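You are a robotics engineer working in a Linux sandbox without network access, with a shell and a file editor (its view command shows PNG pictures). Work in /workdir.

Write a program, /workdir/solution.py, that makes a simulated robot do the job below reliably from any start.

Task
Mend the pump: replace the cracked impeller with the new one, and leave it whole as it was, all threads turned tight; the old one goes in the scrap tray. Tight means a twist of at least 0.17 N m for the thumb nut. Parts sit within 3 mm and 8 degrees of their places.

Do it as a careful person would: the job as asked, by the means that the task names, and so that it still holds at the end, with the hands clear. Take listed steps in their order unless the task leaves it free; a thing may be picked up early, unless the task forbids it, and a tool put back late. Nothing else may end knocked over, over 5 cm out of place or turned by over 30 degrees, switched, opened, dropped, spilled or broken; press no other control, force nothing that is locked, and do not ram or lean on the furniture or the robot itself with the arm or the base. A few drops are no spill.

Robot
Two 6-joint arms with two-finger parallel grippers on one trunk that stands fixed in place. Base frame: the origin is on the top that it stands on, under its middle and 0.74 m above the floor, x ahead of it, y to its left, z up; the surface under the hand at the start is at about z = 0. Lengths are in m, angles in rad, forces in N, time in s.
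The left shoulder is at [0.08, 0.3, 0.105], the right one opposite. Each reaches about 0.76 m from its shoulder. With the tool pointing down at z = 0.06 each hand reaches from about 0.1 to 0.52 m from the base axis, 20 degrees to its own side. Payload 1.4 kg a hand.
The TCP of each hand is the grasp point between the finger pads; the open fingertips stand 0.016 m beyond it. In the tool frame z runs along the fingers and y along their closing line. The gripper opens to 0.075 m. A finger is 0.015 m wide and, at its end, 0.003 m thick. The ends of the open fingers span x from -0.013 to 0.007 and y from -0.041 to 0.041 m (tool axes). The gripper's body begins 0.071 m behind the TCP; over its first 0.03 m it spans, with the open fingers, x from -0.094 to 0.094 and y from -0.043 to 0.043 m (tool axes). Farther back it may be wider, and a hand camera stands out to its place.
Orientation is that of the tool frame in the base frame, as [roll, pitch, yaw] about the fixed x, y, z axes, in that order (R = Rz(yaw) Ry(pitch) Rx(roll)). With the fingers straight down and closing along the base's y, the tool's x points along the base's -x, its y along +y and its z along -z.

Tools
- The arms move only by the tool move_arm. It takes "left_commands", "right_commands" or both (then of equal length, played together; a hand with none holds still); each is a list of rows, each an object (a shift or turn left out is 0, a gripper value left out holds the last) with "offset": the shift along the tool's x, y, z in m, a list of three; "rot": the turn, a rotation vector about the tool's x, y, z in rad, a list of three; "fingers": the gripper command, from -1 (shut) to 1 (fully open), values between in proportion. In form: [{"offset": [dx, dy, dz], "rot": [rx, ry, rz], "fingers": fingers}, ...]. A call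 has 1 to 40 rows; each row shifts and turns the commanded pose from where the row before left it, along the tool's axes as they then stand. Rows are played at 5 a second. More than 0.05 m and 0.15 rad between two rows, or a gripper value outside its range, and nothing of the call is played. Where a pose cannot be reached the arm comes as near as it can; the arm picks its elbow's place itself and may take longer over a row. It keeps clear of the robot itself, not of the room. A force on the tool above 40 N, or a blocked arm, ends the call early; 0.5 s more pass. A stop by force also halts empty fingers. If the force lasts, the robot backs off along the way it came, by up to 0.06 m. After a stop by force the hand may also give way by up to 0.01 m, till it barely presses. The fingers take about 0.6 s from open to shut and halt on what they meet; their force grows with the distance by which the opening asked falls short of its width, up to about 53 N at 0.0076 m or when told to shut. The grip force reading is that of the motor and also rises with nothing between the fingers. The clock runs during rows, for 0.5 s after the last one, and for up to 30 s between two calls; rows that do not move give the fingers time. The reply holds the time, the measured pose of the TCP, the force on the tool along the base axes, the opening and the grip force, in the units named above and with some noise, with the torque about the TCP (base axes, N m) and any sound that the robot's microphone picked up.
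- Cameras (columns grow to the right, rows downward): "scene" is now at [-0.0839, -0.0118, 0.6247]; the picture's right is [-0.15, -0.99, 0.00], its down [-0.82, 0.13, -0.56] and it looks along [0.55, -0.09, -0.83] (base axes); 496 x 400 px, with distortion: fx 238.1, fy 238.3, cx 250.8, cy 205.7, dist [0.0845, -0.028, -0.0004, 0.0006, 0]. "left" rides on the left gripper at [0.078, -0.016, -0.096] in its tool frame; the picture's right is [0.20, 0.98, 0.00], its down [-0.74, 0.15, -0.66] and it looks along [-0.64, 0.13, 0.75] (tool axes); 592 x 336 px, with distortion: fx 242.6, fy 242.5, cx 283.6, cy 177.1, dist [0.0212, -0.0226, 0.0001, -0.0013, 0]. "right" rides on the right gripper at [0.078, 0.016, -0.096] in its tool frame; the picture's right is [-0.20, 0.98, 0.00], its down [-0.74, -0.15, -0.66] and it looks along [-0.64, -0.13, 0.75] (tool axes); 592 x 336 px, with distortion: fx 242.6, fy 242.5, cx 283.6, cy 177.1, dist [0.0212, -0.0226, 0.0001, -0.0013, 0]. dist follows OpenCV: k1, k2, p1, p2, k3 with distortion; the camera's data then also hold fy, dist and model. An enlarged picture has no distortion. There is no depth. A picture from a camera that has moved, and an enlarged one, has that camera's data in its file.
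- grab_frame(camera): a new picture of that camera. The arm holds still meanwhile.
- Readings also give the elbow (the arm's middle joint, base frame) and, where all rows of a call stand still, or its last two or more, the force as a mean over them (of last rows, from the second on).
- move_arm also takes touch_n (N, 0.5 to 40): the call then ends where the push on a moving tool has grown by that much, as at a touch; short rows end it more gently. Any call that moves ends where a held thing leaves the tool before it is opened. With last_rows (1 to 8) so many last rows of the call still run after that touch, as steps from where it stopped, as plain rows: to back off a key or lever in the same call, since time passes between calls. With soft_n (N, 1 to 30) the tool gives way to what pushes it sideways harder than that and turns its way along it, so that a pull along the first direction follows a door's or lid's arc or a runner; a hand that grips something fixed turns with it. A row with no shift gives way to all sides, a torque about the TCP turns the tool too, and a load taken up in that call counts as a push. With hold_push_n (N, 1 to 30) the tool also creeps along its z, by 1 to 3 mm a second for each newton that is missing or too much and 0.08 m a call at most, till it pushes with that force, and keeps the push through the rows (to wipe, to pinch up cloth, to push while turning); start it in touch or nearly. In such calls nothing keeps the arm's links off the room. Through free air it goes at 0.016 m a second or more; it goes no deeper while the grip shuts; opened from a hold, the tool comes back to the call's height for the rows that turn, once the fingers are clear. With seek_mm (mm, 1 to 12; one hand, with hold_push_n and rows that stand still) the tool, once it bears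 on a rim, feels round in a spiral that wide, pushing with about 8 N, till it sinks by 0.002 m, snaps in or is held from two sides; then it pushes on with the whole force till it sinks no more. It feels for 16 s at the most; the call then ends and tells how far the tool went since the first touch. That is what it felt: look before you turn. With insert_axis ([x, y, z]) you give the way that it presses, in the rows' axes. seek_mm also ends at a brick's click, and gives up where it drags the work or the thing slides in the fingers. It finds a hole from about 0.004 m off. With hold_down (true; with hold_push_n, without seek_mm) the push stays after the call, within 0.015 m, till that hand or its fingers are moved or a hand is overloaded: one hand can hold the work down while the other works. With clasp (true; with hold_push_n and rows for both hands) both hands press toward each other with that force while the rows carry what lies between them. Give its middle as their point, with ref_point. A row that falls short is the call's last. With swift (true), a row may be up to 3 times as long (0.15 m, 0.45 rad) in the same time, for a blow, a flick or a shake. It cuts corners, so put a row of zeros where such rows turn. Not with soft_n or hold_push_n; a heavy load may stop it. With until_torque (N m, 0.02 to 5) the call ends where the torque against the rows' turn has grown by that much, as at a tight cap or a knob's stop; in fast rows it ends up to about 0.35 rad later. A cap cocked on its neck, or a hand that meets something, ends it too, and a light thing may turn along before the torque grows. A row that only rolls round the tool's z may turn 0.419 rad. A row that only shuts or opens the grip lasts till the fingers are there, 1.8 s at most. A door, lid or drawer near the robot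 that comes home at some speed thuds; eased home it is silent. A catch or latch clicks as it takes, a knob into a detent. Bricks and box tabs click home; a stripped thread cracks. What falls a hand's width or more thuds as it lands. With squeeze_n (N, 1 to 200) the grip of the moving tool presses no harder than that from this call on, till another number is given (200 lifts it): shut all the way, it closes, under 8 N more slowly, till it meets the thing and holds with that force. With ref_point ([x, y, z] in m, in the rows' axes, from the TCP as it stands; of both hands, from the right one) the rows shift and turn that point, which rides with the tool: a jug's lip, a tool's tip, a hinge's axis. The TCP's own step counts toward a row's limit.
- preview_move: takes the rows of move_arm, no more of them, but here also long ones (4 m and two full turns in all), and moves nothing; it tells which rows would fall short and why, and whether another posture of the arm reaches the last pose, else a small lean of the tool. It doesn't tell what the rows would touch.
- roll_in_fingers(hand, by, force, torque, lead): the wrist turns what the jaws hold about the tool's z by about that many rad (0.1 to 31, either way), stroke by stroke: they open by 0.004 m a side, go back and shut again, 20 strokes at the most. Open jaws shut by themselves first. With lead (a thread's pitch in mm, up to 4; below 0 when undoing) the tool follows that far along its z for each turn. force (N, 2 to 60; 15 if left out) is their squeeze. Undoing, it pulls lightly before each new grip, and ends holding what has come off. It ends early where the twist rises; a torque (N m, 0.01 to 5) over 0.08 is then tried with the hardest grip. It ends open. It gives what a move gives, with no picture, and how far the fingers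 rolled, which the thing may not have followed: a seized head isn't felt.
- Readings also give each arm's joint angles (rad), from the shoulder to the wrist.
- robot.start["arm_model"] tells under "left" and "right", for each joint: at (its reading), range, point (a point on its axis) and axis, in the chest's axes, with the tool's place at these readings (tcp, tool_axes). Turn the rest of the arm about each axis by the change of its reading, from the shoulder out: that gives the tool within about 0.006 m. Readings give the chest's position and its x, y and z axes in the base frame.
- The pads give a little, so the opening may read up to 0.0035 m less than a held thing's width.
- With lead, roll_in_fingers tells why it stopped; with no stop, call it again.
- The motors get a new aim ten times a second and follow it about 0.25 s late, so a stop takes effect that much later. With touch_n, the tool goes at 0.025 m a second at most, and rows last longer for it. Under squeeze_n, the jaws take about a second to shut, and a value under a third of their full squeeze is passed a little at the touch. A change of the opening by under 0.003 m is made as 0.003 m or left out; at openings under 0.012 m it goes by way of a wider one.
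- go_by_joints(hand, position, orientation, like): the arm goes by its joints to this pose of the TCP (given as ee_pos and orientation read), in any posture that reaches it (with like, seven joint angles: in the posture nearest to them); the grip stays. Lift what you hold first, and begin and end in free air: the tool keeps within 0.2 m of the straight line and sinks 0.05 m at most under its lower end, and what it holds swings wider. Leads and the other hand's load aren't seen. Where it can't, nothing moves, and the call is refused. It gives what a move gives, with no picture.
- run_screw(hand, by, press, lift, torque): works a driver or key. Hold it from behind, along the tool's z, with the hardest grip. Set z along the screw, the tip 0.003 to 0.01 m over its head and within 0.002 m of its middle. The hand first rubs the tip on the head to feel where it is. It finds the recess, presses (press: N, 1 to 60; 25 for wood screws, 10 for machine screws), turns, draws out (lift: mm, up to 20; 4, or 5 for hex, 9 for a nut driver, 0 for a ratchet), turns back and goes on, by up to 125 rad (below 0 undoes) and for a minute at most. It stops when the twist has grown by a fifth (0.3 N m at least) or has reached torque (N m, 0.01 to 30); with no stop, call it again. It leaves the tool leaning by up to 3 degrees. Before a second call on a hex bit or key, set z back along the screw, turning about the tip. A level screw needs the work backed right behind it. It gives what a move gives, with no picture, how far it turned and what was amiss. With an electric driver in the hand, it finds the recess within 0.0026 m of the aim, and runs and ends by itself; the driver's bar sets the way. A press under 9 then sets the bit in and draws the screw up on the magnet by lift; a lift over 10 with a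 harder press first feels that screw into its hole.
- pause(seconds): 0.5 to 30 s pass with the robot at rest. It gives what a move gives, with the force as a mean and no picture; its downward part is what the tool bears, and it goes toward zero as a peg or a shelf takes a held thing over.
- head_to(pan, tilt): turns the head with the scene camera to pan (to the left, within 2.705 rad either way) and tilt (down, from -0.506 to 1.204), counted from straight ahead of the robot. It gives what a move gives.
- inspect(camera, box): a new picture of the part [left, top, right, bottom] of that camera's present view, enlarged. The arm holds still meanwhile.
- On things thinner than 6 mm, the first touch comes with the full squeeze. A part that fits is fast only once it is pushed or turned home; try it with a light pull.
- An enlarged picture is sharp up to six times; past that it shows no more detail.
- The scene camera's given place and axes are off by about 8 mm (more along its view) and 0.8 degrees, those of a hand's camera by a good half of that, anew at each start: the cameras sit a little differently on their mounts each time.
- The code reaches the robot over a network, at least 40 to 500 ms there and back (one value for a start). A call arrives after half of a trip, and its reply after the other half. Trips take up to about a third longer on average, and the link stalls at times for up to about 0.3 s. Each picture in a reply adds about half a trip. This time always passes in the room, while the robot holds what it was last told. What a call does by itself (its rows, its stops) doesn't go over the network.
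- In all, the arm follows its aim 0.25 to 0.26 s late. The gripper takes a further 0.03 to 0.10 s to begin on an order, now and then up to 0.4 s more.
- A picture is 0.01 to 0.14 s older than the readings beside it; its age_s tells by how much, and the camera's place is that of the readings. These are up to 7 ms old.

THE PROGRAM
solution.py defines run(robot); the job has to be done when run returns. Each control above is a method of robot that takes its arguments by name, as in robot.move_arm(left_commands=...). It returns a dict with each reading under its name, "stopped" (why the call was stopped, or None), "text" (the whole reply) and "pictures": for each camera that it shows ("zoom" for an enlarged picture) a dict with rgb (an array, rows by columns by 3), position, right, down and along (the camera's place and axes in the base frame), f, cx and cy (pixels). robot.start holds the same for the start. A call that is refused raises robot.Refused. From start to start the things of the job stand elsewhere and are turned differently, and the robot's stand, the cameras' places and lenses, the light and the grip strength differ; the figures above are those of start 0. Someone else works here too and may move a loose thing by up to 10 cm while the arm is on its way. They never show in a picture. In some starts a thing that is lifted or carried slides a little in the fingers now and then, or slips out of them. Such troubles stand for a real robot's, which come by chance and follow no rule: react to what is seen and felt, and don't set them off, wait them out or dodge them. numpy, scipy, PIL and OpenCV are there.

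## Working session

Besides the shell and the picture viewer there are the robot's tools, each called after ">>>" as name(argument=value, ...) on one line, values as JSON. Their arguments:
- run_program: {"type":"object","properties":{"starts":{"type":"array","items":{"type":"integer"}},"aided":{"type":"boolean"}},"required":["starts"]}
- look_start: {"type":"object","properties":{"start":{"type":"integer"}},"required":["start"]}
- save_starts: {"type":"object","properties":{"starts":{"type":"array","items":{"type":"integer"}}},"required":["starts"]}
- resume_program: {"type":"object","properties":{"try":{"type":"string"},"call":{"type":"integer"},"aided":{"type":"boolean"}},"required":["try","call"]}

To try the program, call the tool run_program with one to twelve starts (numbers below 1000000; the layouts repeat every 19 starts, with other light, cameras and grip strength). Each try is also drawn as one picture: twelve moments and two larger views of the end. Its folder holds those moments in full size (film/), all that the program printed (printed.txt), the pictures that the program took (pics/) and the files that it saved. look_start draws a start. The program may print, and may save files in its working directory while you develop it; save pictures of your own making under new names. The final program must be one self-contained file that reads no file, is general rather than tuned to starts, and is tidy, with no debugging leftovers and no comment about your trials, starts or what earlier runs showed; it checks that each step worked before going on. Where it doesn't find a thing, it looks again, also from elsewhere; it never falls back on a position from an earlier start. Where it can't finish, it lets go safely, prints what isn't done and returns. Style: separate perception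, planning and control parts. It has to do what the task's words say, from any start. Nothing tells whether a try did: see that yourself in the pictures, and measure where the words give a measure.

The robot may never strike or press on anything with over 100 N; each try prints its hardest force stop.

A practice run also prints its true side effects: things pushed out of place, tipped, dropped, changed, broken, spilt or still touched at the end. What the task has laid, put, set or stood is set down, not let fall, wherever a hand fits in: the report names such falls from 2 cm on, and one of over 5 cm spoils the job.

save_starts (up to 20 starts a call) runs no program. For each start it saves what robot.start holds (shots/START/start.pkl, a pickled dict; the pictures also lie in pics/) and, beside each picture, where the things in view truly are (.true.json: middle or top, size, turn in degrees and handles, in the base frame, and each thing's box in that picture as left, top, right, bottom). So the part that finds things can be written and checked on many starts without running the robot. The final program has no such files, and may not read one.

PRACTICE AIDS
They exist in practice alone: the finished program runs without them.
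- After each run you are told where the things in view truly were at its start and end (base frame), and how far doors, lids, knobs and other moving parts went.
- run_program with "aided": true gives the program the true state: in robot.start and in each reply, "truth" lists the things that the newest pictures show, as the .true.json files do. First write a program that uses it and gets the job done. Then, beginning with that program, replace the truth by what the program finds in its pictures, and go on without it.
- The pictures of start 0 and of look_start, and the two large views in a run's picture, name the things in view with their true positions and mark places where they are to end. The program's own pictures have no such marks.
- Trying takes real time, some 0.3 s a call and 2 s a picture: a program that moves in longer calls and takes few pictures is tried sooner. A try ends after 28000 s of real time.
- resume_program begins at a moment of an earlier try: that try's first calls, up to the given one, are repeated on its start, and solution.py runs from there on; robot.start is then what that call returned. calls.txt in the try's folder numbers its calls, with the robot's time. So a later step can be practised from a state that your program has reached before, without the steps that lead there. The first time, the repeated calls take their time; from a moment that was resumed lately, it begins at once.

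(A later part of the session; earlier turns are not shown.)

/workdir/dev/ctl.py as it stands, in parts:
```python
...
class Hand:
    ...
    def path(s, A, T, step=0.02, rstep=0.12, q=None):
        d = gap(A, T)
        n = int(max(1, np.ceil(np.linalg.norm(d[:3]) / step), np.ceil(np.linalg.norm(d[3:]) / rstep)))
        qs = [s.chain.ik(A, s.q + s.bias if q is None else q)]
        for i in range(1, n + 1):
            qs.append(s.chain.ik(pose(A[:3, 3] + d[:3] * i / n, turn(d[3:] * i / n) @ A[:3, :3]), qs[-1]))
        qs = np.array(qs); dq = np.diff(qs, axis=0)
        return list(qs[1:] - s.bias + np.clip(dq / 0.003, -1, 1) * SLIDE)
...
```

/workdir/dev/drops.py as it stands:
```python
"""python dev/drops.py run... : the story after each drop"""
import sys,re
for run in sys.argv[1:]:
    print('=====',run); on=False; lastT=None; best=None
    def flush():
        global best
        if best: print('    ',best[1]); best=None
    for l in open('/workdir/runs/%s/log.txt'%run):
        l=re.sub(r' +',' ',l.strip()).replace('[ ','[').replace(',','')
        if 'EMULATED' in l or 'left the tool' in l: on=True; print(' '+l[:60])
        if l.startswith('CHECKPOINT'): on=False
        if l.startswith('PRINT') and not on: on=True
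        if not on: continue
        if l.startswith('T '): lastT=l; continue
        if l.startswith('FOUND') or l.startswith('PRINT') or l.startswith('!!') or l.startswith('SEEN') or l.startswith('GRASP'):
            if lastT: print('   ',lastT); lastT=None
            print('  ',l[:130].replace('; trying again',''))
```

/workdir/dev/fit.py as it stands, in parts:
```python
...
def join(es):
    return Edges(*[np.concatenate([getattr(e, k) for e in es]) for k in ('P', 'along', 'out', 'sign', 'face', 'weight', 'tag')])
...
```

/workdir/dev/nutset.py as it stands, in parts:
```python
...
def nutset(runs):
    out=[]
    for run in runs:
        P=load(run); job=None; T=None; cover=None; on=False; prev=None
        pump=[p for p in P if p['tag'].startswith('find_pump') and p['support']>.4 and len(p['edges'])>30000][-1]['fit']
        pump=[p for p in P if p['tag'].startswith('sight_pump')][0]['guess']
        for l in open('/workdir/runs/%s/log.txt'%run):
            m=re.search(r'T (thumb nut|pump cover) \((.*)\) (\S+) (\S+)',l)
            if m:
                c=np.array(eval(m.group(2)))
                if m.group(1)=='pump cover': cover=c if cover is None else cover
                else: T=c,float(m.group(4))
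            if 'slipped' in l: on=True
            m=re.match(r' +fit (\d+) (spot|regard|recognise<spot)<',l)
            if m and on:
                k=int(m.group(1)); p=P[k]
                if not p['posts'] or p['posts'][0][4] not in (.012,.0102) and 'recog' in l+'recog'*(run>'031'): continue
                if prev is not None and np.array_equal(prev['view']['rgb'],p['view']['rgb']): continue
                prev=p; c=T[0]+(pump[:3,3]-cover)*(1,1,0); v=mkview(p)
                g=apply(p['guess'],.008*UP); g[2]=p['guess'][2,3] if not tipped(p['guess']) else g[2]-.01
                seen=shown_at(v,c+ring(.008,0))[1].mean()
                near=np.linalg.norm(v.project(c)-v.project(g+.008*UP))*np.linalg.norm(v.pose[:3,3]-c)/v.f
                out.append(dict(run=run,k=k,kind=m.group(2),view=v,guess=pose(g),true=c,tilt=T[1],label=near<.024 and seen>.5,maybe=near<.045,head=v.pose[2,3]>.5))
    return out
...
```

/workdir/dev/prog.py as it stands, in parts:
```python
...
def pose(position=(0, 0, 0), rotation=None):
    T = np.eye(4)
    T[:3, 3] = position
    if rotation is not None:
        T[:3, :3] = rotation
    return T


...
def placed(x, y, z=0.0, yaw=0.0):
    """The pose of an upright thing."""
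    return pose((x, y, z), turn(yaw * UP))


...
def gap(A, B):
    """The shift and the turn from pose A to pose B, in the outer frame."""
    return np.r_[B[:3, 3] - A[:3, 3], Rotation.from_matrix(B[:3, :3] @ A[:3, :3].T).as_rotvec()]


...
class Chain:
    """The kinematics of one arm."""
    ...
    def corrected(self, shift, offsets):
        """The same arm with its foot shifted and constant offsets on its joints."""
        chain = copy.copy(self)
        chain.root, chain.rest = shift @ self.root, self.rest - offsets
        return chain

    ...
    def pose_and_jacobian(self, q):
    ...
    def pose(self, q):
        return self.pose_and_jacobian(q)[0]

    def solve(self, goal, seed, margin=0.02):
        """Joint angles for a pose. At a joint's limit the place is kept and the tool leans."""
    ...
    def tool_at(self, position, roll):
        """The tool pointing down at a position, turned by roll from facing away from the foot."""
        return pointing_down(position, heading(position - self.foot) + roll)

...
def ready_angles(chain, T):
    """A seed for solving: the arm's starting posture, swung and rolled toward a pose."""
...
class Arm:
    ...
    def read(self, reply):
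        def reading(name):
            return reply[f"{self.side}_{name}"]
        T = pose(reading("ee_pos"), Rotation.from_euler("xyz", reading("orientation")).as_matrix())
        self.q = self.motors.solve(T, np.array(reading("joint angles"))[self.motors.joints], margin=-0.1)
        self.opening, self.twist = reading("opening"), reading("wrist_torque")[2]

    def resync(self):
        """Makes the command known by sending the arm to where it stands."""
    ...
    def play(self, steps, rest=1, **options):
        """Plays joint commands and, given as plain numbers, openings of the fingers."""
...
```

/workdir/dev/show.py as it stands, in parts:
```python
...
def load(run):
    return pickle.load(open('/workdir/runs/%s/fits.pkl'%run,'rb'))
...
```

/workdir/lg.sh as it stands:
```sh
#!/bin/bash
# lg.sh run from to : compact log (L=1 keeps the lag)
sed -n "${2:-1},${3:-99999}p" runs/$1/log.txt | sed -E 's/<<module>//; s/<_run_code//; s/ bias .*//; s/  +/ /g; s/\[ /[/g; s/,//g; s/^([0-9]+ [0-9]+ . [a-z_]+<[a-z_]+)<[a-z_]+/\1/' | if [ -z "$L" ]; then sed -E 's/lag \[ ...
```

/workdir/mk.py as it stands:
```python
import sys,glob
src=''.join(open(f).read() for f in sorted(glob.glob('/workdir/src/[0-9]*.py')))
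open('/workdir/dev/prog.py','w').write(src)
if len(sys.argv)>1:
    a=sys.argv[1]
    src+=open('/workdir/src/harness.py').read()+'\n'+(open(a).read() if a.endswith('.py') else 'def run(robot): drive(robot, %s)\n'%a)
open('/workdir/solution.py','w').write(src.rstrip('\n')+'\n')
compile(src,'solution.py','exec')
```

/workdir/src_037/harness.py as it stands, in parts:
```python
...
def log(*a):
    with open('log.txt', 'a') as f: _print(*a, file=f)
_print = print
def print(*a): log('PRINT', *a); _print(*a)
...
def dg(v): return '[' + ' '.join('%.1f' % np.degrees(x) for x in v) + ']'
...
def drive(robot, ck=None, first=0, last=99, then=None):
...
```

```bash
cd /workdir; cat > /tmp/a.py <<'E'
import pickle,sys,numpy as np
sys.path.insert(0,'dev')
exec(open('dev/prog.py').read())
np.set_printoptions(precision=3,suppress=True,linewidth=200)
st=pickle.load(open('shots/139/start.pkl','rb'))
m=Chain(st['arm_model']['right'],pose(st['chest position'],np.transpose(st['chest axes'])))
print(m.low,m.high)
c=m.corrected(placed(0.0127,-0.0004,0,np.radians(.2)),np.radians([-0.2,0.3,0.3,3.0,1.8,-0.8]))
p=np.array([.3743,-.0009,.0982])
q=ready_angles(c,c.tool_at(p,-2))
for r in np.linspace(-2,2,12):
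    T=c.tool_at(p,r); q=c.solve(T,q); print('%.2f'%r,q,np.degrees(gap(c.pose(q),T)[3:]),1000*gap(c.pose(q),T)[:3], np.linalg.svd(c.pose_and_jacobian(q)[1])[1][-1])
E
python /tmp/a.py; grep -h 'wind<unscrew' runs/038_start139/log.txt | head -14 | cut -c1-200
```

```text
[-2.583 -1.536  0.035 -1.536  0.035 -2.059] [3.019 2.059 3.054 1.536 3.107 2.059]
-2.00 [0.685 0.534 1.238 1.306 1.539 1.916] [-0.  0.  0.] [0. 0. 0.] 0.09799602184360302
-1.64 [0.68  0.608 1.122 1.349 1.539 1.546] [-0.  0.  0.] [0. 0. 0.] 0.08772697470449985
-1.27 [0.687 0.688 0.991 1.4   1.539 1.191] [-0.  0.  0.] [0. 0. 0.] 0.07562201466405058
-0.91 [0.707 0.767 0.855 1.456 1.539 0.846] [-0.  0.  0.] [0. 0. 0.] 0.06270860437251374
-0.55 [0.734 0.836 0.734 1.509 1.539 0.51 ] [-0.  0.  0.] [0. 0. 0.] 0.05079461337810142
-0.18 [0.766 0.856 0.695 1.516 1.539 0.179] [-0.461  0.463  0.014] [0.009 0.009 0.011] 0.04696675812843013
0.18 [ 0.8    0.856  0.695  1.516  1.54  -0.151] [-0.463  0.465 -0.013] [0.009 0.009 0.011] 0.04695989174499282
0.55 [ 0.833  0.837  0.733  1.509  1.539 -0.482] [-0.  0. -0.] [0. 0. 0.] 0.05073602932673526
0.91 [ 0.86   0.768  0.855  1.456  1.539 -0.818] [-0.  0. -0.] [0. 0. 0.] 0.06263699774495693
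1.27 [ 0.879  0.689  0.99   1.4    1.539 -1.163] [-0.  0. -0.] [0. 0. 0.] 0.07555083928350187
1.64 [ 0.887  0.608  1.122  1.349  1.539 -1.518] [-0.  0. -0.] [0. 0. 0.] 0.08766365399449957
2.00 [ 0.882  0.535  1.237  1.307  1.539 -1.888] [-0.  0. -0.] [0. 0. 0.] 0.09794492905946832
28 40 r wind<unscrew<<module> [378.3 -0.9 98.4] [2.0 0.8] roll -0.44 lag [ 2  3 -6  3 -5 -2] f [0.7, -0.3, -0.4] mz 0.0 w 0.0211 part [378.9 -0.6 76.2]
33 47 r wind<unscrew<<module> [375.4 -0.2 98.8] [1.7 1.1] roll -0.26 lag [ 1 -1  1 -2 -1 -3] f [-1.7, -0.7, 0.1] mz -0.05 w 0.0211 part [376.3 0.4 76.8]
37 54 r wind<unscrew<<module> [377.5 0.3 99.3] [1.9 1.0] roll -0.38 lag [ 0 -1  1  0 -3  0] f [-2.3, -2.4, 1.5] mz -0.04 w 0.0211 part [378.3 0.8 76.5]
41 60 r wind<unscrew<<module> [376.7 -0.2 100.3] [1.7 1.0] roll -0.46 lag [ 0  1 -3  0 -2 -7] f [-2.9, -1.9, -0.4] mz -0.05 w 0.0211 part [376.1 -0.1 76.8]
45 67 r wind<unscrew<<module> [377.0 -1.2 100.3] [2.1 1.1] roll -0.34 lag [ 1  4 -9  6 -3 -2] f [-3.3, -1.6, -0.7] mz -0.04 w 0.0211 part [377.5 -0.9 77.4]
50 74 r wind<unscrew<<module> [376.8 -0.6 101.2] [2.0 0.9] roll -0.46 lag [ 0  4 -9  5 -4 -3] f [-4.5, -3.9, 0.6] mz -0.03 w 0.0211 part [376.8 -0.4 76.9]
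54 81 r wind<unscrew<<module> [375.7 -0.6 100.9] [2.0 1.0] roll -0.30 lag [ 0  1 -3  1 -2 -1] f [0.7, 0.6, 0.2] mz 0.0 w 0.0211 part [376.1 -0.4 77.5]
58 87 r wind<unscrew<<module> [376.9 -0.4 101.0] [1.9 1.4] roll -0.25 lag [ 0  2 -2  4 -3  0] f [2.8, 1.6, 1.5] mz 0.01 w 0.0213 part [377.4 -0.0 78.4]
62 94 r wind<unscrew<<module> [377.8 -0.4 101.2] [2.3 1.2] roll -0.36 lag [ 2  0 -4  1 -1 -7] f [-0.6, -2.0, -0.3] mz -0.05 w 0.0211 part [378.3 -0.0 78.3]
67 101 r wind<unscrew<<module> [375.5 -0.2 100.0] [1.6 1.1] roll -0.38 lag [ 1  1 -2  0 -1 -2] f [-1.4, -1.0, 0.1] mz -0.02 w 0.0213 part [376.7 0.5 78.2]
71 108 r wind<unscrew<<module> [378.4 1.4 102.6] [2.6 1.4] roll -0.43 lag [ 1  2 -4  2 -2 -6] f [-0.3, -1.5, -0.7] mz -0.04 w 0.0211 part [379.2 2.0 78.0]
75 114 r wind<unscrew<<module> [377.1 1.2 102.0] [2.3 1.6] roll -0.26 lag [ 1  1 -3  2 -2 -1] f [0.4, -0.7, -0.5] mz 0.03 w 0.0211 part [377.3 1.5 78.6]
79 121 r wind<unscrew<<module> [377.7 1.2 102.7] [2.4 1.6] roll -0.31 lag [ 1  1 -2  1 -2 -1] f [-1.9, -2.6, 1.0] mz -0.04 w 0.0211 part [377.1 1.1 78.8]
84 128 r wind<unscrew<<module> [375.6 -0.1 103.3] [1.9 1.7] roll -0.31 lag [ 1  4 -6  6 -1  1] f [-1.6, -0.4, 1.1] mz 0.03 w 0.0213 part [375.9 0.4 79.3]
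```

```bash
cd /workdir; cat > dev/x_j4.py <<'E'
def probe(job):
    for arm in job.arms[::-1]:
        arm.resync()
        q0 = arm.q.copy()
        for q4 in (1.40, 1.44, 1.46, 1.48, 1.49, 1.50, 1.51, 1.52, 1.53):
            q = q0.copy(); q[3] = q4
            arm.play([(arm.q + q) / 2, q], rest=3)
            r = arm.robot.last
            _print(arm.side, q4, 'q4 %.3f' % arm.q[3], 'f', r[arm.side + '_wrist_force'], 'm', r[arm.side + '_wrist_torque'], 'bias', dg(arm.errors[:6]))
        arm.play([q0])
def run(robot): drive(robot, ck='038_start139/ck_0.pkl', first=1, last=0, then=probe)
E
python mk.py dev/x_j4.py
```

```text
(no output)
```

>>> resume_program(try="038_start139", call=20, aided=true)

```text
start 139: the program ran to its end; ended at 62 s after 22 calls; force stops 0; side effects: none; picture: runs/040_start139/film.png
truly, at the start (base frame, m): new impeller middle [0.22, 0.118, 0.019], turned -64.0 degrees; pump cover middle [0.33, 0.002, 0.085], turned -90.0 degrees; thumb nut middle [0.371, 0.002, 0.084], turned -90.0 degrees; thumb nut middle [0.309, 0.038, 0.084], turned -90.0 degrees; thumb nut middle [0.31, -0.034, 0.084], turned -90.0 degrees; scrap top [0.271, -0.19, 0.004], turned -59.0 degrees; scrap tray middle [0.271, -0.19, 0.014], turned -59.0 degrees; pump leaflet middle [0.566, 0.015, 0.133], turned -99.0 degrees
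truly, at the end (base frame, m): new impeller middle [0.22, 0.118, 0.019], turned -64.0 degrees; pump cover middle [0.33, 0.002, 0.085], turned -90.0 degrees; thumb nut middle [0.371, 0.002, 0.084], turned -90.0 degrees; thumb nut middle [0.309, 0.038, 0.084], turned -90.0 degrees; thumb nut middle [0.31, -0.034, 0.084], turned -90.0 degrees; scrap top [0.271, -0.19, 0.004], turned -59.0 degrees; scrap tray middle [0.271, -0.19, 0.014], turned -59.0 degrees; pump leaflet middle [0.566, 0.015, 0.133], turned -99.0 degrees
right 1.4 q4 1.400 f [-0.5, -0.4, -0.7] m [0.0, -0.02, -0.02] bias [-0.2 0.3 0.3 2.9 1.9 -0.8]
right 1.44 q4 1.434 f [1.1, 0.2, -0.4] m [-0.01, -0.03, 0.0] bias [-0.2 0.3 0.3 2.9 1.9 -0.8]
right 1.46 q4 1.456 f [-0.3, 0.1, 0.3] m [-0.01, -0.01, -0.01] bias [-0.2 0.3 0.3 2.9 1.9 -0.8]
right 1.48 q4 1.469 f [0.9, -0.1, 0.4] m [0.01, -0.02, 0.04] bias [-0.2 0.3 0.3 2.9 1.9 -0.8]
right 1.49 q4 1.483 f [0.9, -0.2, 0.5] m [-0.03, 0.0, 0.0] bias [-0.2 0.3 0.3 2.9 1.9 -0.8]
right 1.5 q4 1.496 f [-0.3, -0.2, 0.0] m [0.02, -0.01, 0.0] bias [-0.2 0.3 0.3 2.9 1.9 -0.8]
right 1.51 q4 1.504 f [-0.1, -1.1, 0.1] m [0.04, -0.05, 0.02] bias [-0.2 0.3 0.3 2.9 1.9 -0.8]
right 1.52 q4 1.505 f [-0.5, 0.0, -0.2] m [0.01, -0.03, 0.0] bias [-0.2 0.3 0.3 2.9 1.9 -0.8]
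right 1.53 q4 1.505 f [-1.4, 0.0, -0.6] m [-0.01, -0.1, 0.0] bias [-0.2 0.3 0.3 2.9 1.9 -0.8]
left 1.4 q4 1.413 f [-2.1, 0.2, -0.5] m [0.01, 0.04, 0.04] bias [-0.7 0.2 0.1 -0.5 1.0 3.7]
left 1.44 q4 1.436 f [0.4, -0.4, 0.3] m [-0.02, -0.02, -0.03] bias [-0.7 0.2 0.1 -0.5 1.0 3.7]
left 1.46 q4 1.459 f [-0.5, -0.2, -0.4] m [0.02, 0.0, 0.01] bias [-0.7 0.2 0.1 -0.5 1.0 3.7]
left 1.48 q4 1.474 f [-0.8, -1.0, -0.9] m [-0.03, 0.02, 0.02] bias [-0.7 0.2 0.1 -0.5 1.0 3.7]
left 1.49 q4 1.491 f [-1.3, -0.7, -2.2] m [0.03, -0.03, -0.04] bias [-0.7 0.2 0.1 -0.5 1.0 3.7]
left 1.5 q4 1.493 f [0.2, 0.7, 0.4] m [0.02, -0.03, 0.04] bias [-0.7 0.2 0.1 -0.5 1.0 3.7]
left 1.51 q4 1.504 f [-0.1, 0.2, -0.4] m [-0.02, -0.05, 0.01] bias [-0.7 0.2 0.1 -0.5 1.0 3.7]
left 1.52 q4 1.517 f [-0.5, 0.6, -1.0] m [-0.02, -0.04, -0.02] bias [-0.7 0.2 0.1 -0.5 1.0 3.7]
left 1.53 q4 1.524 f [-2.4, -0.1, -1.7] m [0.04, -0.07, 0.04] bias [-0.7 0.2 0.1 -0.5 1.0 3.7]
```

```bash
cd /workdir; N=$(grep -n -m1 'PRINT' runs/038_start139/log.txt | cut -d: -f1); ./lg.sh 038_start139 $((N-16)) $((N+26)) | cut -c1-165 | grep -v corrected
```

```text
128 198 r shut<close_on [374.0 -0.5 105.5] [-0.4 -0.2] roll -2.00 f [-1.9 -2.0 -0.4] mz -0.04 w 0.0217
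 T thumb nut (0.371 0.002 0.09) 38.0 1
!! 129 move_arm stopped in row 6 (right hand): the force on the tool passed its limit at 40 N (the readings are from after the stop); the commanded pose is now the m
 T thumb nut (0.371 0.002 0.09) 38.0 0
130 200 r wind<unscrew [376.8 -0.3 105.4] [2.4 1.1] roll -0.44 f [-1.5 -1.2 -0.4] mz 0.02 w 0.0213 part [378.0 0.3 81.4]
 T thumb nut (0.371 0.002 0.09) 33.0 0
!! 131 move_arm stopped in row 3 (right hand): the force on the tool passed its limit at 40 N (the readings are from after the stop); the commanded pose is now the m
132 202 r move<lifts_off [381.0 1.9 105.0] [3.0 2.3] roll -0.22 f [-2.7 -3.6 -1.0] mz 0.03 w 0.0217 part [382.4 3.1 81.1]
133 205 r regrip<unscrew [374.2 -2.0 105.5] [-0.5 -0.4] roll -2.00 f [2.0 1.7 0.0] mz 0.0 w 0.0338
 fit 25 sight_pump<gauge<regrip 0.71 251 at [333.3 -0.9 -0.3] by [-0.1 -0.5 -0.3] [-0.1 0.0 -0.1] 0.0s
 fit 26 gauge<regrip<unscrew 0.62 64 at [374.6 -0.6 81.2] by [0.2 0.0 -0.5] [0.0 0.0 -0.0] 0.0s
135 207 r shut<close_on [375.2 -1.7 105.5] [-0.1 -0.2] roll -2.00 f [0.4 0.3 0.1] mz -0.02 w 0.0213
 T thumb nut (0.371 0.002 0.09) 22.0 0
!! 136 move_arm stopped in row 7 (right hand): the held thing left the tool; the commanded pose is now the measured one stopped in row 7 (right hand): the held thing
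137 210 r wind<unscrew [390.3 10.3 107.9] [4.8 3.8] roll 0.27 f [0.2 -0.1 -0.7] mz -0.03 w 0.0
PRINT the thumb nut 1 slipped out of the fingers; trying again
 T thumb nut (0.371 0.002 0.09) 26.0 0
138 211 r let_go<free_hands [392.3 11.0 108.1] [5.4 4.1] roll 0.28 f [0.7 0.3 -0.2] mz 0.01 w 0.034
139 213 r move<free_hands [402.3 21.3 127.4] [8.5 7.2] roll 0.28 f [0.1 0.8 -2.5] mz 0.03 w 0.034
141 217 r travel<travel [373.7 -0.0 138.3] [-0.1 -0.0] roll 1.90 f [4.1 5.4 1.5] mz 0.0 w 0.0748
 fit 27 sight_pump<gauge<on_its_axis 0.77 193 at [334.4 0.9 0.9] by [1.0 1.3 0.9] [0.4 0.0 0.0] 0.0s
 fit 28 gauge<on_its_axis<search 0.67 64 at [374.7 -0.4 82.1] by [0.3 0.2 0.3] [-0.0 0.1 -0.0] 0.0s
144 222 r travel<travel [374.6 0.9 122.9] [-0.3 -0.0] roll -2.00 f [2.5 1.6 1.0] mz 0.06 w 0.0343
 fit 29 sight_pump<take_from_pump<unscrew 0.67 325 at [332.2 -0.8 -1.6] by [-1.2 -0.4 -1.6] [-0.3 0.2 0.2] 0.0s
146 224 r move<grip [374.8 -0.7 119.6] [-0.2 -0.1] roll -2.00 f [2.0 0.9 1.3] mz -0.03 w 0.0343
147 226 r move<grip [373.8 -1.0 105.1] [-0.3 -0.1] roll -2.00 f [3.9 1.1 1.3] mz 0.02 w 0.0343
148 227 r shut<close_on [374.3 -1.2 103.7] [-0.3 -0.1] roll -2.00 f [0.9 1.7 1.5] mz -0.01 w 0.0216
 T thumb nut (0.371 0.002 0.09) 129.0 0
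!! 149 move_arm stopped in row 6 (right hand): the force on the tool passed its limit at 40 N (the readings are from after the stop); the commanded pose is now the m
150 230 r wind<unscrew [377.9 0.7 103.9] [2.7 1.3] roll -0.38 f [-3.1 -3.6 -0.5] mz -0.04 w 0.0211 part [378.4 1.1 82.3]
 T thumb nut (0.371 0.002 0.09) 107.0 0
!! 151 move_arm stopped in row 3 (right hand): the force on the tool passed its limit at 40 N (the readings are from after the stop); the commanded pose is now the m
152 232 r move<lifts_off [388.5 12.4 102.7] [4.9 4.4] roll -0.13 f [2.9 2.2 2.5] mz -0.01 w 0.0
PRINT the thumb nut 1 slipped out of the fingers; trying again
153 234 r let_go<free_hands [388.6 11.9 102.6] [4.8 4.3] roll -0.13 f [-1.3 -0.9 -0.6] mz -0.01 w 0.034
154 235 r move<free_hands [399.0 22.2 125.5] [8.1 7.4] roll -0.13 f [3.3 2.8 0.7] mz -0.02 w 0.034
156 239 r travel<travel [376.6 2.4 140.8] [0.2 0.6] roll 1.90 f [3.0 3.6 1.9] mz -0.02 w 0.075
 fit 30 sight_pump<gauge<on_its_axis 0.75 204 at [335.0 0.2 2.0] by [1.6 0.5 2.0] [0.4 -0.1 -0.1] 0.0s
 fit 31 gauge<on_its_axis<search 0.63 64 at [374.7 -0.5 81.8] by [0.3 0.1 0.1] [0.0 0.1 -0.0] 0.0s
```

```bash
cd /workdir; python dev/drops.py 038_start143 | cut -c1-130 | awk 'NR<=75'
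```

```text
===== 038_start143
 !! 171 move_arm stopped in row 9 (left hand): the held thing
   !! 171 move_arm stopped in row 9 (left hand): the held thing left the tool; the commanded pose is now the measured one heard: t
    T thumb nut (0.257 -0.048 0.012) -126.0 90
   PRINT the thumb nut 3 slipped out of the fingers
   FOUND head 71 0.72 [247.5 -37.7 11.2] lean 90 to -35
   SEEN l True 74 0.36 [245.4 -38.2 12.7] lean 90 to -35
   SEEN l True 80 0.38 [244.2 -38.6 12.9] lean 90 to -36
   SEEN l True 86 0.36 [244.7 -38.5 13.7] lean 90 to -35
   SEEN l True 92 0.18 [244.6 -39.1 13.6] lean 90 to -34
   SEEN l True 98 0.40 [245.8 -37.0 13.7] lean 90 to -35
   SEEN l True 104 0.33 [244.3 -38.4 12.9] lean 90 to -36
   PRINT the thumb nut 3 could not be picked up
   FOUND left 224 0.79 [244.9 -37.1 10.9] lean 90 to -35
   SEEN r True 227 0.33 [246.4 -39.1 11.2] lean 92 to -36
   SEEN r True 233 0.15 [240.7 -38.5 10.4] lean 90 to -36
   SEEN r True 239 0.41 [246.2 -37.3 11.7] lean 91 to -36
   SEEN r True 245 0.31 [245.2 -40.3 10.8] lean 93 to -36
   SEEN r True 251 0.42 [246.4 -38.1 11.0] lean 91 to -36
   SEEN r True 257 0.20 [246.2 -37.8 11.4] lean 91 to -36
   PRINT the thumb nut 3 could not be picked up
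   FOUND left 522 0.70 [307.3 92.5 85.8] lean 24 to 99
   SEEN l False 535 0.24 [307.3 92.5 85.8] lean 24 to 99
   PRINT the thumb nut 3 is no longer where it stood
   FOUND right 974 0.60 [267.0 -185.2 13.1] lean 55 to -65
   SEEN r False 978 0.22 [267.0 -185.2 13.1] lean 55 to -65
   PRINT the thumb nut 3 is no longer where it stood
   FOUND right 1043 0.91 [241.7 -42.8 8.8] lean 90 to -36
   SEEN r True 1044 0.32 [246.0 -35.7 13.0] lean 90 to -36
   SEEN r True 1050 0.12 [242.8 -37.3 9.9] lean 90 to -36
   SEEN r True 1056 0.23 [246.1 -35.3 12.9] lean 90 to -36
   SEEN r True 1062 0.87 [245.6 -35.8 13.6] lean 90 to -35
   SEEN r True 1066 0.32 [243.4 -36.7 11.2] lean 90 to -35
   SEEN r True 1072 0.35 [243.5 -35.3 12.0] lean 90 to -35
   PRINT the thumb nut 3 could not be picked up
   FOUND head 1127 0.73 [376.5 -9.1 20.7] lean 53 to 0
   SEEN l True 1135 0.23 [396.5 -15.0 21.4] lean 47 to -2
   SEEN l True 1141 0.52 [396.8 -6.2 18.5] lean 32 to -2
   GRASP l False 0.0 [397.7 -8.7 38.7] lean 155 to 13
    T pump leaflet (0.531 0.146 0.133) -92.0 0
   SEEN l True 1147 0.23 [414.8 -19.3 15.8] lean 49 to -1
   PRINT the thumb nut 3 is seen where it cannot be gripped
   FOUND right 1486 0.57 [289.0 -41.0 -2.3] lean 47 to 91
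   SEEN l False 1490 0.15 [289.0 -41.0 -2.3] lean 47 to 91
```

```bash
cd /workdir; N=$(grep -n -m1 'FOUND head 71' runs/038_start143/log.txt | cut -d: -f1); L=1 ./lg.sh 038_start143 $((N)) $((N+60)) | cut -c1-175 | grep -v -e corrected -e ' fit ' | head -40; grep -m2 'meet_pump<survey 0.[6-9]' runs/038_start143/log.txt | cut -c1-150;  grep corrected runs/038_start143/log.txt | sed -n '3,4p;30p'
```

```text
FOUND head 71 0.72 [247.5 -37.7 11.2] lean 90 to -35
190 345 l travel<travel [256.9 -45.2 63.6] [0.3 -0.2] roll 0.38 lag [4 -4 14 -7 5 3] f [1.4 -1.7 0.9] mz -0.03 w 0.043
SEEN l True 74 0.36 [245.4 -38.2 12.7] lean 90 to -35
193 350 l travel<travel [254.8 -45.6 40.4] [0.2 -0.4] roll 0.38 lag [5 7 9 -3 -2 -5] f [0.2 -0.5 0.5] mz 0.05 w 0.043
SEEN l True 80 0.38 [244.2 -38.6 12.9] lean 90 to -36
195 353 l move<grip [252.9 -44.5 34.6] [-0.1 0.2] roll 0.38 lag [4 7 10 -9 0 -4] f [1.7 -0.4 -0.3] mz 0.03 w 0.043
196 354 l move<grip [253.4 -44.6 32.7] [0.0 0.0] roll 0.38 lag [1 15 35 -39 -3 -6] f [3.1 -3.2 8.0] mz 0.04 w 0.043
197 356 l settle<grip [253.3 -44.6 32.8] [0.3 -0.5] roll 0.38 lag [0 12 26 -29 1 8] f [2.2 -2.2 5.5] mz -0.04 w 0.043
198 357 l settle<grip [253.5 -44.6 32.6] [0.4 -0.4] roll 0.38 lag [0 32 2 -15 -2 0] f [-1.4 2.9 4.0] mz 0.0 w 0.043
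199 358 l settle<grip [253.7 -44.5 32.7] [0.1 -0.2] roll 0.38 lag [1 28 8 -21 -8 -9] f [0.2 0.9 5.8] mz 0.02 w 0.043
200 359 l let_go<release [253.9 -44.0 33.4] [0.2 -0.1] roll 0.38 lag [0 1 1 -3 -2 0] f [-0.4 -1.3 -0.1] mz -0.01 w 0.043
201 360 l move<release [253.0 -43.0 51.0] [-0.2 0.4] roll 0.38 lag [-1 -10 -10 4 -2 0] f [2.2 -3.9 0.3] mz 0.0 w 0.043
203 364 l travel<travel [235.9 -33.6 58.5] [19.2 -15.0] roll 0.40 lag [4 -16 14 -7 11 6] f [1.8 -3.2 0.4] mz -0.03 w 0.043
SEEN l True 86 0.36 [244.7 -38.5 13.7] lean 90 to -35
206 370 l travel<travel [245.2 -39.0 36.8] [19.4 -14.7] roll 0.40 lag [5 -16 13 -7 6 1] f [1.0 -2.9 0.6] mz -0.06 w 0.043
SEEN l True 92 0.18 [244.6 -39.1 13.6] lean 90 to -34
208 373 l move<grip [246.6 -38.3 32.1] [19.1 -14.6] roll 0.39 lag [-7 36 12 -42 -6 -9] f [-3.6 4.4 6.0] mz 0.09 w 0.043
209 375 l settle<grip [246.6 -38.5 32.1] [19.3 -14.2] roll 0.38 lag [-3 33 9 -46 4 -1] f [-3.3 5.0 7.1] mz 0.1 w 0.043
210 376 l settle<grip [246.7 -38.5 32.0] [19.0 -13.9] roll 0.38 lag [-9 33 7 -45 -10 -1] f [-3.4 4.5 5.1] mz 0.11 w 0.043
211 377 l settle<grip [246.7 -38.4 32.0] [19.2 -13.9] roll 0.38 lag [-1 26 27 -58 7 2] f [-2.2 0.7 8.9] mz 0.05 w 0.043
212 378 l let_go<release [246.0 -38.5 32.7] [19.2 -13.9] roll 0.38 lag [-2 2 0 -2 0 -1] f [-0.4 0.8 1.9] mz 0.02 w 0.043
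213 380 l move<release [245.4 -35.8 52.3] [0.0 0.2] roll 0.38 lag [-4 20 -23 9 -9 -6] f [-2.1 3.7 -0.8] mz 0.03 w 0.043
215 383 l travel<travel [254.0 -44.0 64.4] [0.0 0.1] roll 0.57 lag [-3 12 -9 4 -8 11] f [-2.0 2.1 -0.1] mz -0.02 w 0.043
SEEN l True 98 0.40 [245.8 -37.0 13.7] lean 90 to -35
218 388 l travel<travel [253.5 -42.7 39.8] [0.1 -0.2] roll 0.42 lag [4 19 -8 4 -2 -8] f [0.7 -1.0 1.7] mz 0.02 w 0.043
   fit 4 find_camera<meet_pump<survey 0.87 154 at [396.2 293.9 116.8] by [0.3 -1.1 -3.8] [0.3 -0.1 -0.7] 0.4s
   fit 5 sight_pump<meet_pump<survey 0.67 367 at [330.2 62.1 0.7] by [4.5 3.2 0.7] [1.8 0.8 0.6] 1.0s
   corrected [-7.4 7.1 -2.7] [0.1 -0.8 -1.2] bias [0.2 0.4 0.2 -1.0 0.6 1.2] [-9.8 5.5] [-0.1]
   corrected [0.1 0.0 0.1] [0.0 0.0 0.0] bias [0.2 0.4 0.2 -1.0 0.7 1.2] [-9.9 5.6] [-0.1]
```

```bash
cd /workdir; python dev/sh2.py 038_start143:72,73,78,79,225,226; grep -n 'class Nut' -B62 -A32 src/2_perception.py | cut -d- -f2- | cut -c1-130
```

```text
    def measure(self, view, guess, span, spread, any_turn=False, squash=None):
        """Fits it to a picture near a guess; spread is how far it may stray: level, in height and in lean."""
        level, height, tilt = spread
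        if tipped(guess):
            tilt, axes = max(tilt, self.unsteady), np.kron(np.eye(2), guess[:3, :3])
            spread = axes.T @ np.diag(np.square([level, level, height, tilt, tilt, 30 if any_turn else 0.2])) @ axes
            yaws = np.arange(-np.pi, np.pi, self.turn_step) if any_turn else (0.0,)
            return locate(view, self.tumbled, guess, span, 0.79 * height * (self.radius > 0.02), yaws, spread, squash)
        spread = (level, level, height, tilt, tilt, 1e-3 if not self.period else 30 if any_turn else 0.1)
        fit = locate(view, self.shape, guess, span, 1.3 * height, self.turns() if any_turn else (0.0,), spread, squash)
        if self.marks and fit.support > 0.3:
            guess = best_turn(view, self.marks, fit.pose, self.period)
            fit = locate(view, self.shape, guess, 0.001, spread=spread[:5] + (0.02,))
        return fit

    def recognise(self, view, spot, spread, fits=()):
        """The best among given fits and those of its stances on a spot; one sunk into the ground counts for less."""
        def merit(fit):
            sunk = spot[2] - apply(fit.pose, np.outer((0, self.height), UP))[:, 2].min()
            in_sight = fit.count > 30 and self.share_shown(view, fit.pose) > 0.5
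            return in_sight * (fit.support - 50 * max(sunk - 0.002, 0))
        fits = list(fits)
        for angle in self.stances if self.upset else (0.0,):
            if not fits or max(map(merit, fits)) < 0.85:
                guess = self.resting(spot, turn([0, angle, 0]) @ turn(VANE_ANGLE * UP))
                fits.append(self.measure(view, guess, 0.02, spread, any_turn=True))
        best = max(fits, key=merit)
        return Fit(best.pose, merit(best), best.count)


class Tray(Thing):
    shape, colour, period = tray_shape(), RED, np.pi
    tiers = [(0.06, 0, TRAY_TOP)]

    def contains(self, points):
        return np.all(np.abs(apply(inverse(self.pose), points)[..., :2]) < TRAY_HALF, axis=-1)


class Part(Thing):
    """A part of the pump. Its foot first meets the pump at the height entry, is on once it has sunk by
    bite, and is home at seat; seated is what shows of it there, and tumbled what shows when it is tipped.
    It is gripped at its waist, where it is width wide, with the tool hold_at above its foot; the tool may
    lean by most_lean before the gripper's body nears the table. Scrap may lie any way up."""
    squeeze, soft, scrap, weight, turn_play = FIRM, False, False, 0.0, 0.05
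    most_lean, unsteady, turn_step = 0.66, 0.15, np.pi / 9

    def __init__(self, name, axis=np.zeros(3), fitted=True):
        super().__init__(name)
        self.axis, self.fitted, self.grip, self.failed_grasps = axis, fitted, None, []
        self.least_width = self.width * (0.3 if self.soft else 0.55)
        self.headroom = self.height - self.hold_at + 0.016  # the rise that takes the fingertips off it

    @property
    def open_width(self):
        return self.width + 0.02

    def grasp_point(self):
        """Where the tool grips it in the pump, in which it cannot lie below its seat."""
        return apply(self.pose, (self.hold_at + max(self.seat - self.pose[2, 3], 0) * self.fitted) * UP)


624:class Nut(Part):
    shape, seated, tumbled = nut_shape(EITHER), nut_shape(-YELLOW), tumbled_nut_shape()
    tiers = [(0.0074, 0, 0.006), (0.0113, 0.006, 0.016)]
    stances, convincing, unsteady = (0.0, 0.91, np.pi / 2, np.pi, 0.42), 0.55, 0.05
    waist, hold_at, width, turn_play = 0.0108, 0.0245, 0.023, 0.3
    seat, entry, bite, push = COVER_TOP, STUD_TIP, 0.004, 2


class Cover(Part):
    shape, seated, tumbled, marks = cover_shape() + holes_shape(), cover_shape(), cover_shape(), holes_shape()
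    tiers = [(0.05, 0, 0.004), (0.015, 0.004, 0.025)]
    colour, period, stances, convincing = YELLOW, 2 * np.pi / 3, (0.0, 0.3, 0.55), 0.6
    waist, hold_at, width, weight, turn_play = 0.0145, 0.0235, 0.026, 3.0, 0.012
    seat, entry, bite, push = FLANGE, STUD_TIP, 0.006, 8

    def candidates(self, view, area, ground):
        """Its colour does not stand out against the pump, so places all over that are added."""
        spots = ground(grid(area, 0.028)).reshape(-1, 3)
        spots = spots[(spots[:, 2] >= FLANGE) & shown_at(view, spots)[1]]
        return super().candidates(view, area, ground) + [pose(spot + 0.004 * UP) for spot in spots]


class Impeller(Part):
    """It is taken by its stem, or across its vanes where the stem does not point up."""
    tiers = [(0.0275, 0, 0.0205), (0.0082, 0.0205, 0.039)]
    seated, period, stances = seated_shape(), np.pi / 3, (0.0, 2.3, np.pi, np.pi / 2, 0.8, 0.4)
    hold_at, most_lean, turn_step, surround, convincing = 0.042, 0.8, 0.17, 0.03, 0.6
    seat, entry, bite, push = SEAT, SHAFT_TIP, 0.008, 30

    def stem_up(self):
        return self.pose is None or lean(self.pose) < 1.3

    @property
```

View /tmp/a.png

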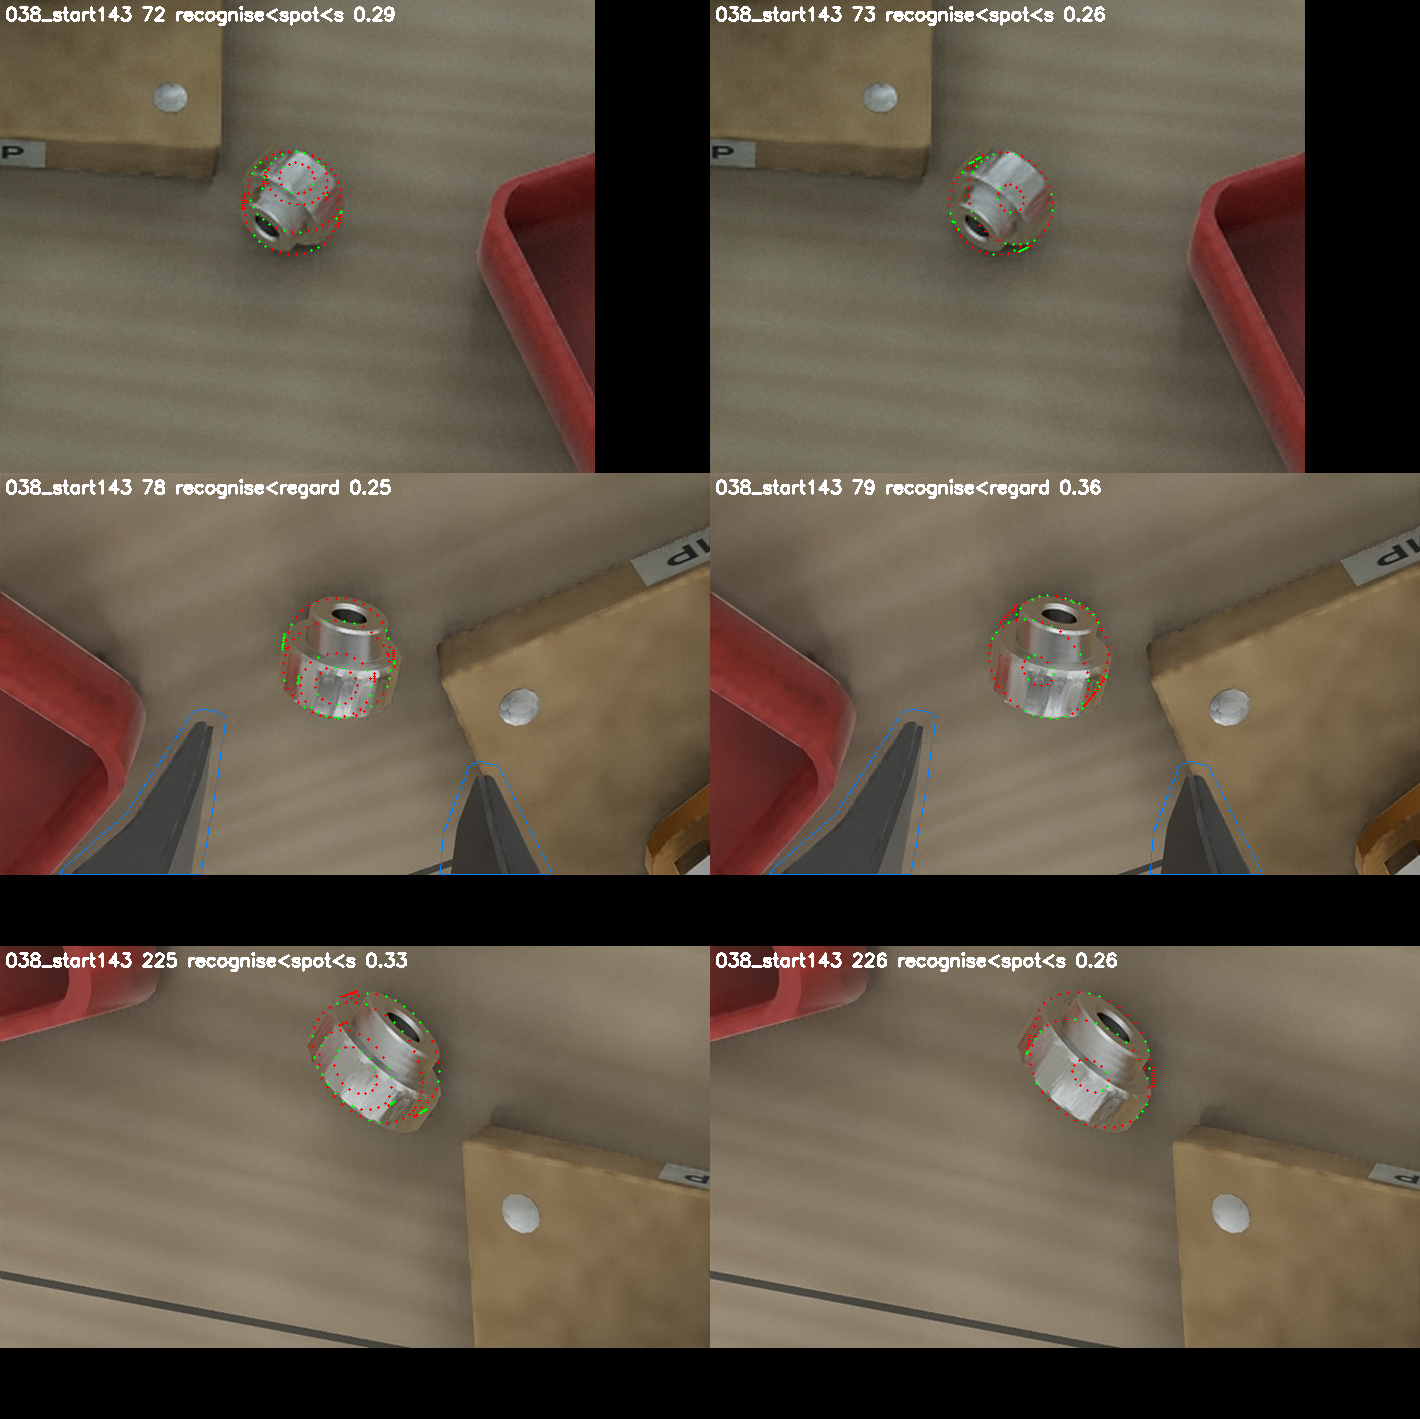

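```bash
cd /workdir; cat > dev/seen.py <<'E'
import sys,re
for run in sys.argv[1:]:
    out=[];sup=[]
    for l in open('runs/%s/log.txt'%run):
        m=re.match(r'\s+fit \d+ (\S+) (\d\.\d\d) (\d+)',l)
        if m:
            if 'regard' in m[1] and 'grip' not in m[1]: sup.append(float(m[2])*(int(m[3])>30))
            else: sup=[]
        elif l.startswith('SEEN'):
            if len(sup)>1: out.append('%d%s'%(100*max(sup),'' if 'True' in l else 'x'))
            sup=[]
        elif l.startswith('FOUND') and 'lean' in l and out!=[] or l.startswith('FOUND') and seen: out.append('F%s'%l.split()[3][2:])
        elif l.startswith('GRASP') and out and out[-1][0]!='G': out.append('G+' if 'True' in l else 'G-')
        seen=locals().get('seen') or l.startswith('PRINT')
    seen=False
    if out: print(run[:3]+run[9:],' '.join(out))
E
sed -i 's/^for run in/seen=False\nfor run in/' dev/seen.py; python dev/seen.py $(cd runs; ls -d 033_* 034_* 037_* 038_*) | cut -c1-260
```

```text
03376 F94 82 93 G+ 79 F54 63 75 G+ 63 67 83 G+ 81 82 G+ F59 77 79 G+ 75 73 77 G+ 71 70 G+ F74 70 71 G+
03377 F78 82 G+ F89 F55 18x F60 36 27x F56 30x F62 20x
03379 F59 51 79 56 66 G+ 97 F55 66 71 G+ F95 79 G+ 74 82 G+ F75 71 71 G+ 71 70 72 G+ 82 83 G+ F56 56 67 G+ 50 69 57 G+ 81 G+ 73 G+
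03381 F98 F65 90 G+ 73 F97 G+ 71 73 G+ F00 G+
03382 F71 75 G+ F88 G+ 76 77 G+ 74 81 G+ 83 84 69 G+ 84 G+ 81 78 G+
03383 F56 32x F70 28x F72 28x F62 31 32 24x F56 26x F59 25x
03384 76 F78 83 G+ 87 81 G+ 86 82 G+ 86 81 G+ 89 78 G+ 84 84 G+ 83 78 G+ 89 82 G+ 85 84 G+ 88 G+ 87 77 G+ 84 83 G+ 83 81 84 G+ 88 80 G+ 87 84 G+ 85 G+ 84 81 G+ 85 78 G+ 86 G+ 80 G+ 88 78 G+ 87 84 85 G+ 85 80 G+ 86 81 G+ 83 G+ 84 83 G+ 88 80 G+ 84 83 G+ 88 82 G
03386 F83 81 64 G+ 81 F88 G+ 84 72 G+ F84 73 82 G+ 79 86 77 G+ 75 74 G+ F77 73 73 G+ F69 85 84 G+ 84 81 G+ 83 77 G+ 77 G+
03387 77 G+ F89 78 77 G+ 74 76 G+
03390 F77 75 63 G+ 71 77 69 G+ 49 67 64 G+ 80 F75 70 71 G+ 80 81 G+ F86 79 81 G+ 28x F95 84 G+
03392 F97 F87 69 70 G+ 76 F50 57 57 G- 34x F63 53 41x F54 40 56 G- 52 46 G- 56 56 G- F63 77 65 G+ 90 88 G+ 74 76 G+ F77 75 74 G+ 70 G+
03393 78 F72 31x F67 47 80 G- 78 75 G+ 83 85 G+ F88 79 77 G+ 73 75 G+ F66 69 56 G+ F76 59 61 G+ 66 67 76 G+ 52 66 75 G+
034103 81 G+ 76 81 G+
034104 83 G+ 79 83 G+
034105 73 G+ 76 78 G+
034107 F81 76 75 G+ 81 73 62 G+ 61 71 71 G+ 74 G+ 81 79 G+
034108 79 F89 85 85 G+ 80 79 G+
034110 81 G+ 76 77 G+
034113 70 G+ 72 74 G+
034114 74 G+ 72 73 G+
034115 77 G+ 73 77 G+
034118 75 G+ 74 77 G+
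03497 80 G+ 78 80 G+
03499 F95 75 80 G+ 27x F90 80 81 G+ 38x F86 79 82 G+ 32x F85 77 80 G+ 27x F94 80 83 G+ 24x F95 79 85 G+ 24x F95 80 86 G+ 31x
037120 74 G+ F82 69 75 G+
037121 F75 82 78 73 G+ 47 71 75 G+ 74 G+ 73 75 G+
037122 78 G+ 75 79 G+
037123 88 G+ 83 87 G+
037124 F61 80 70 G+ 75 G+ 75 77 G+ 83 G+
037125 78 G+ 77 76 G+
037126 79 G+ 82 86 G+
037127 77 F85 G+ 74 75 G+
037128 76 G+ 74 78 G+
037129 81 G+ F68 75 76 G+ F74 82 75 88 87 82 82 F78 75 83 75 71 F55 13x F88 74 G+ 82 85 76 84 72 74 85 G+ 75 77 78 G+
037130 77 G+ 75 80 G+
037131 80 G+ 77 80 G+
038132 77 G+ 77 78 G+
038133 75 G+ 75 76 G+
038134 75 G+ 72 75 G+
038135 75 G+ 75 73 G+
038136 80 G+ 72 80 G+
038137 76 G+ 73 77 G+
038138 74 G+ 75 76 G+ F00 G+
038140 75 G+ 74 79 G+
038141 F82 79 76 G+ F80 77 74 G+ 80 G+ 83 85 G+
038142 77 G+ 73 77 G+
038143 F72 79 79 81 69 77 76 F79 82 60 77 53 78 73 F70 34x F60 31x F91 81 72 83 87 73 70 F73 72 52 G- 51 F57 22x
```

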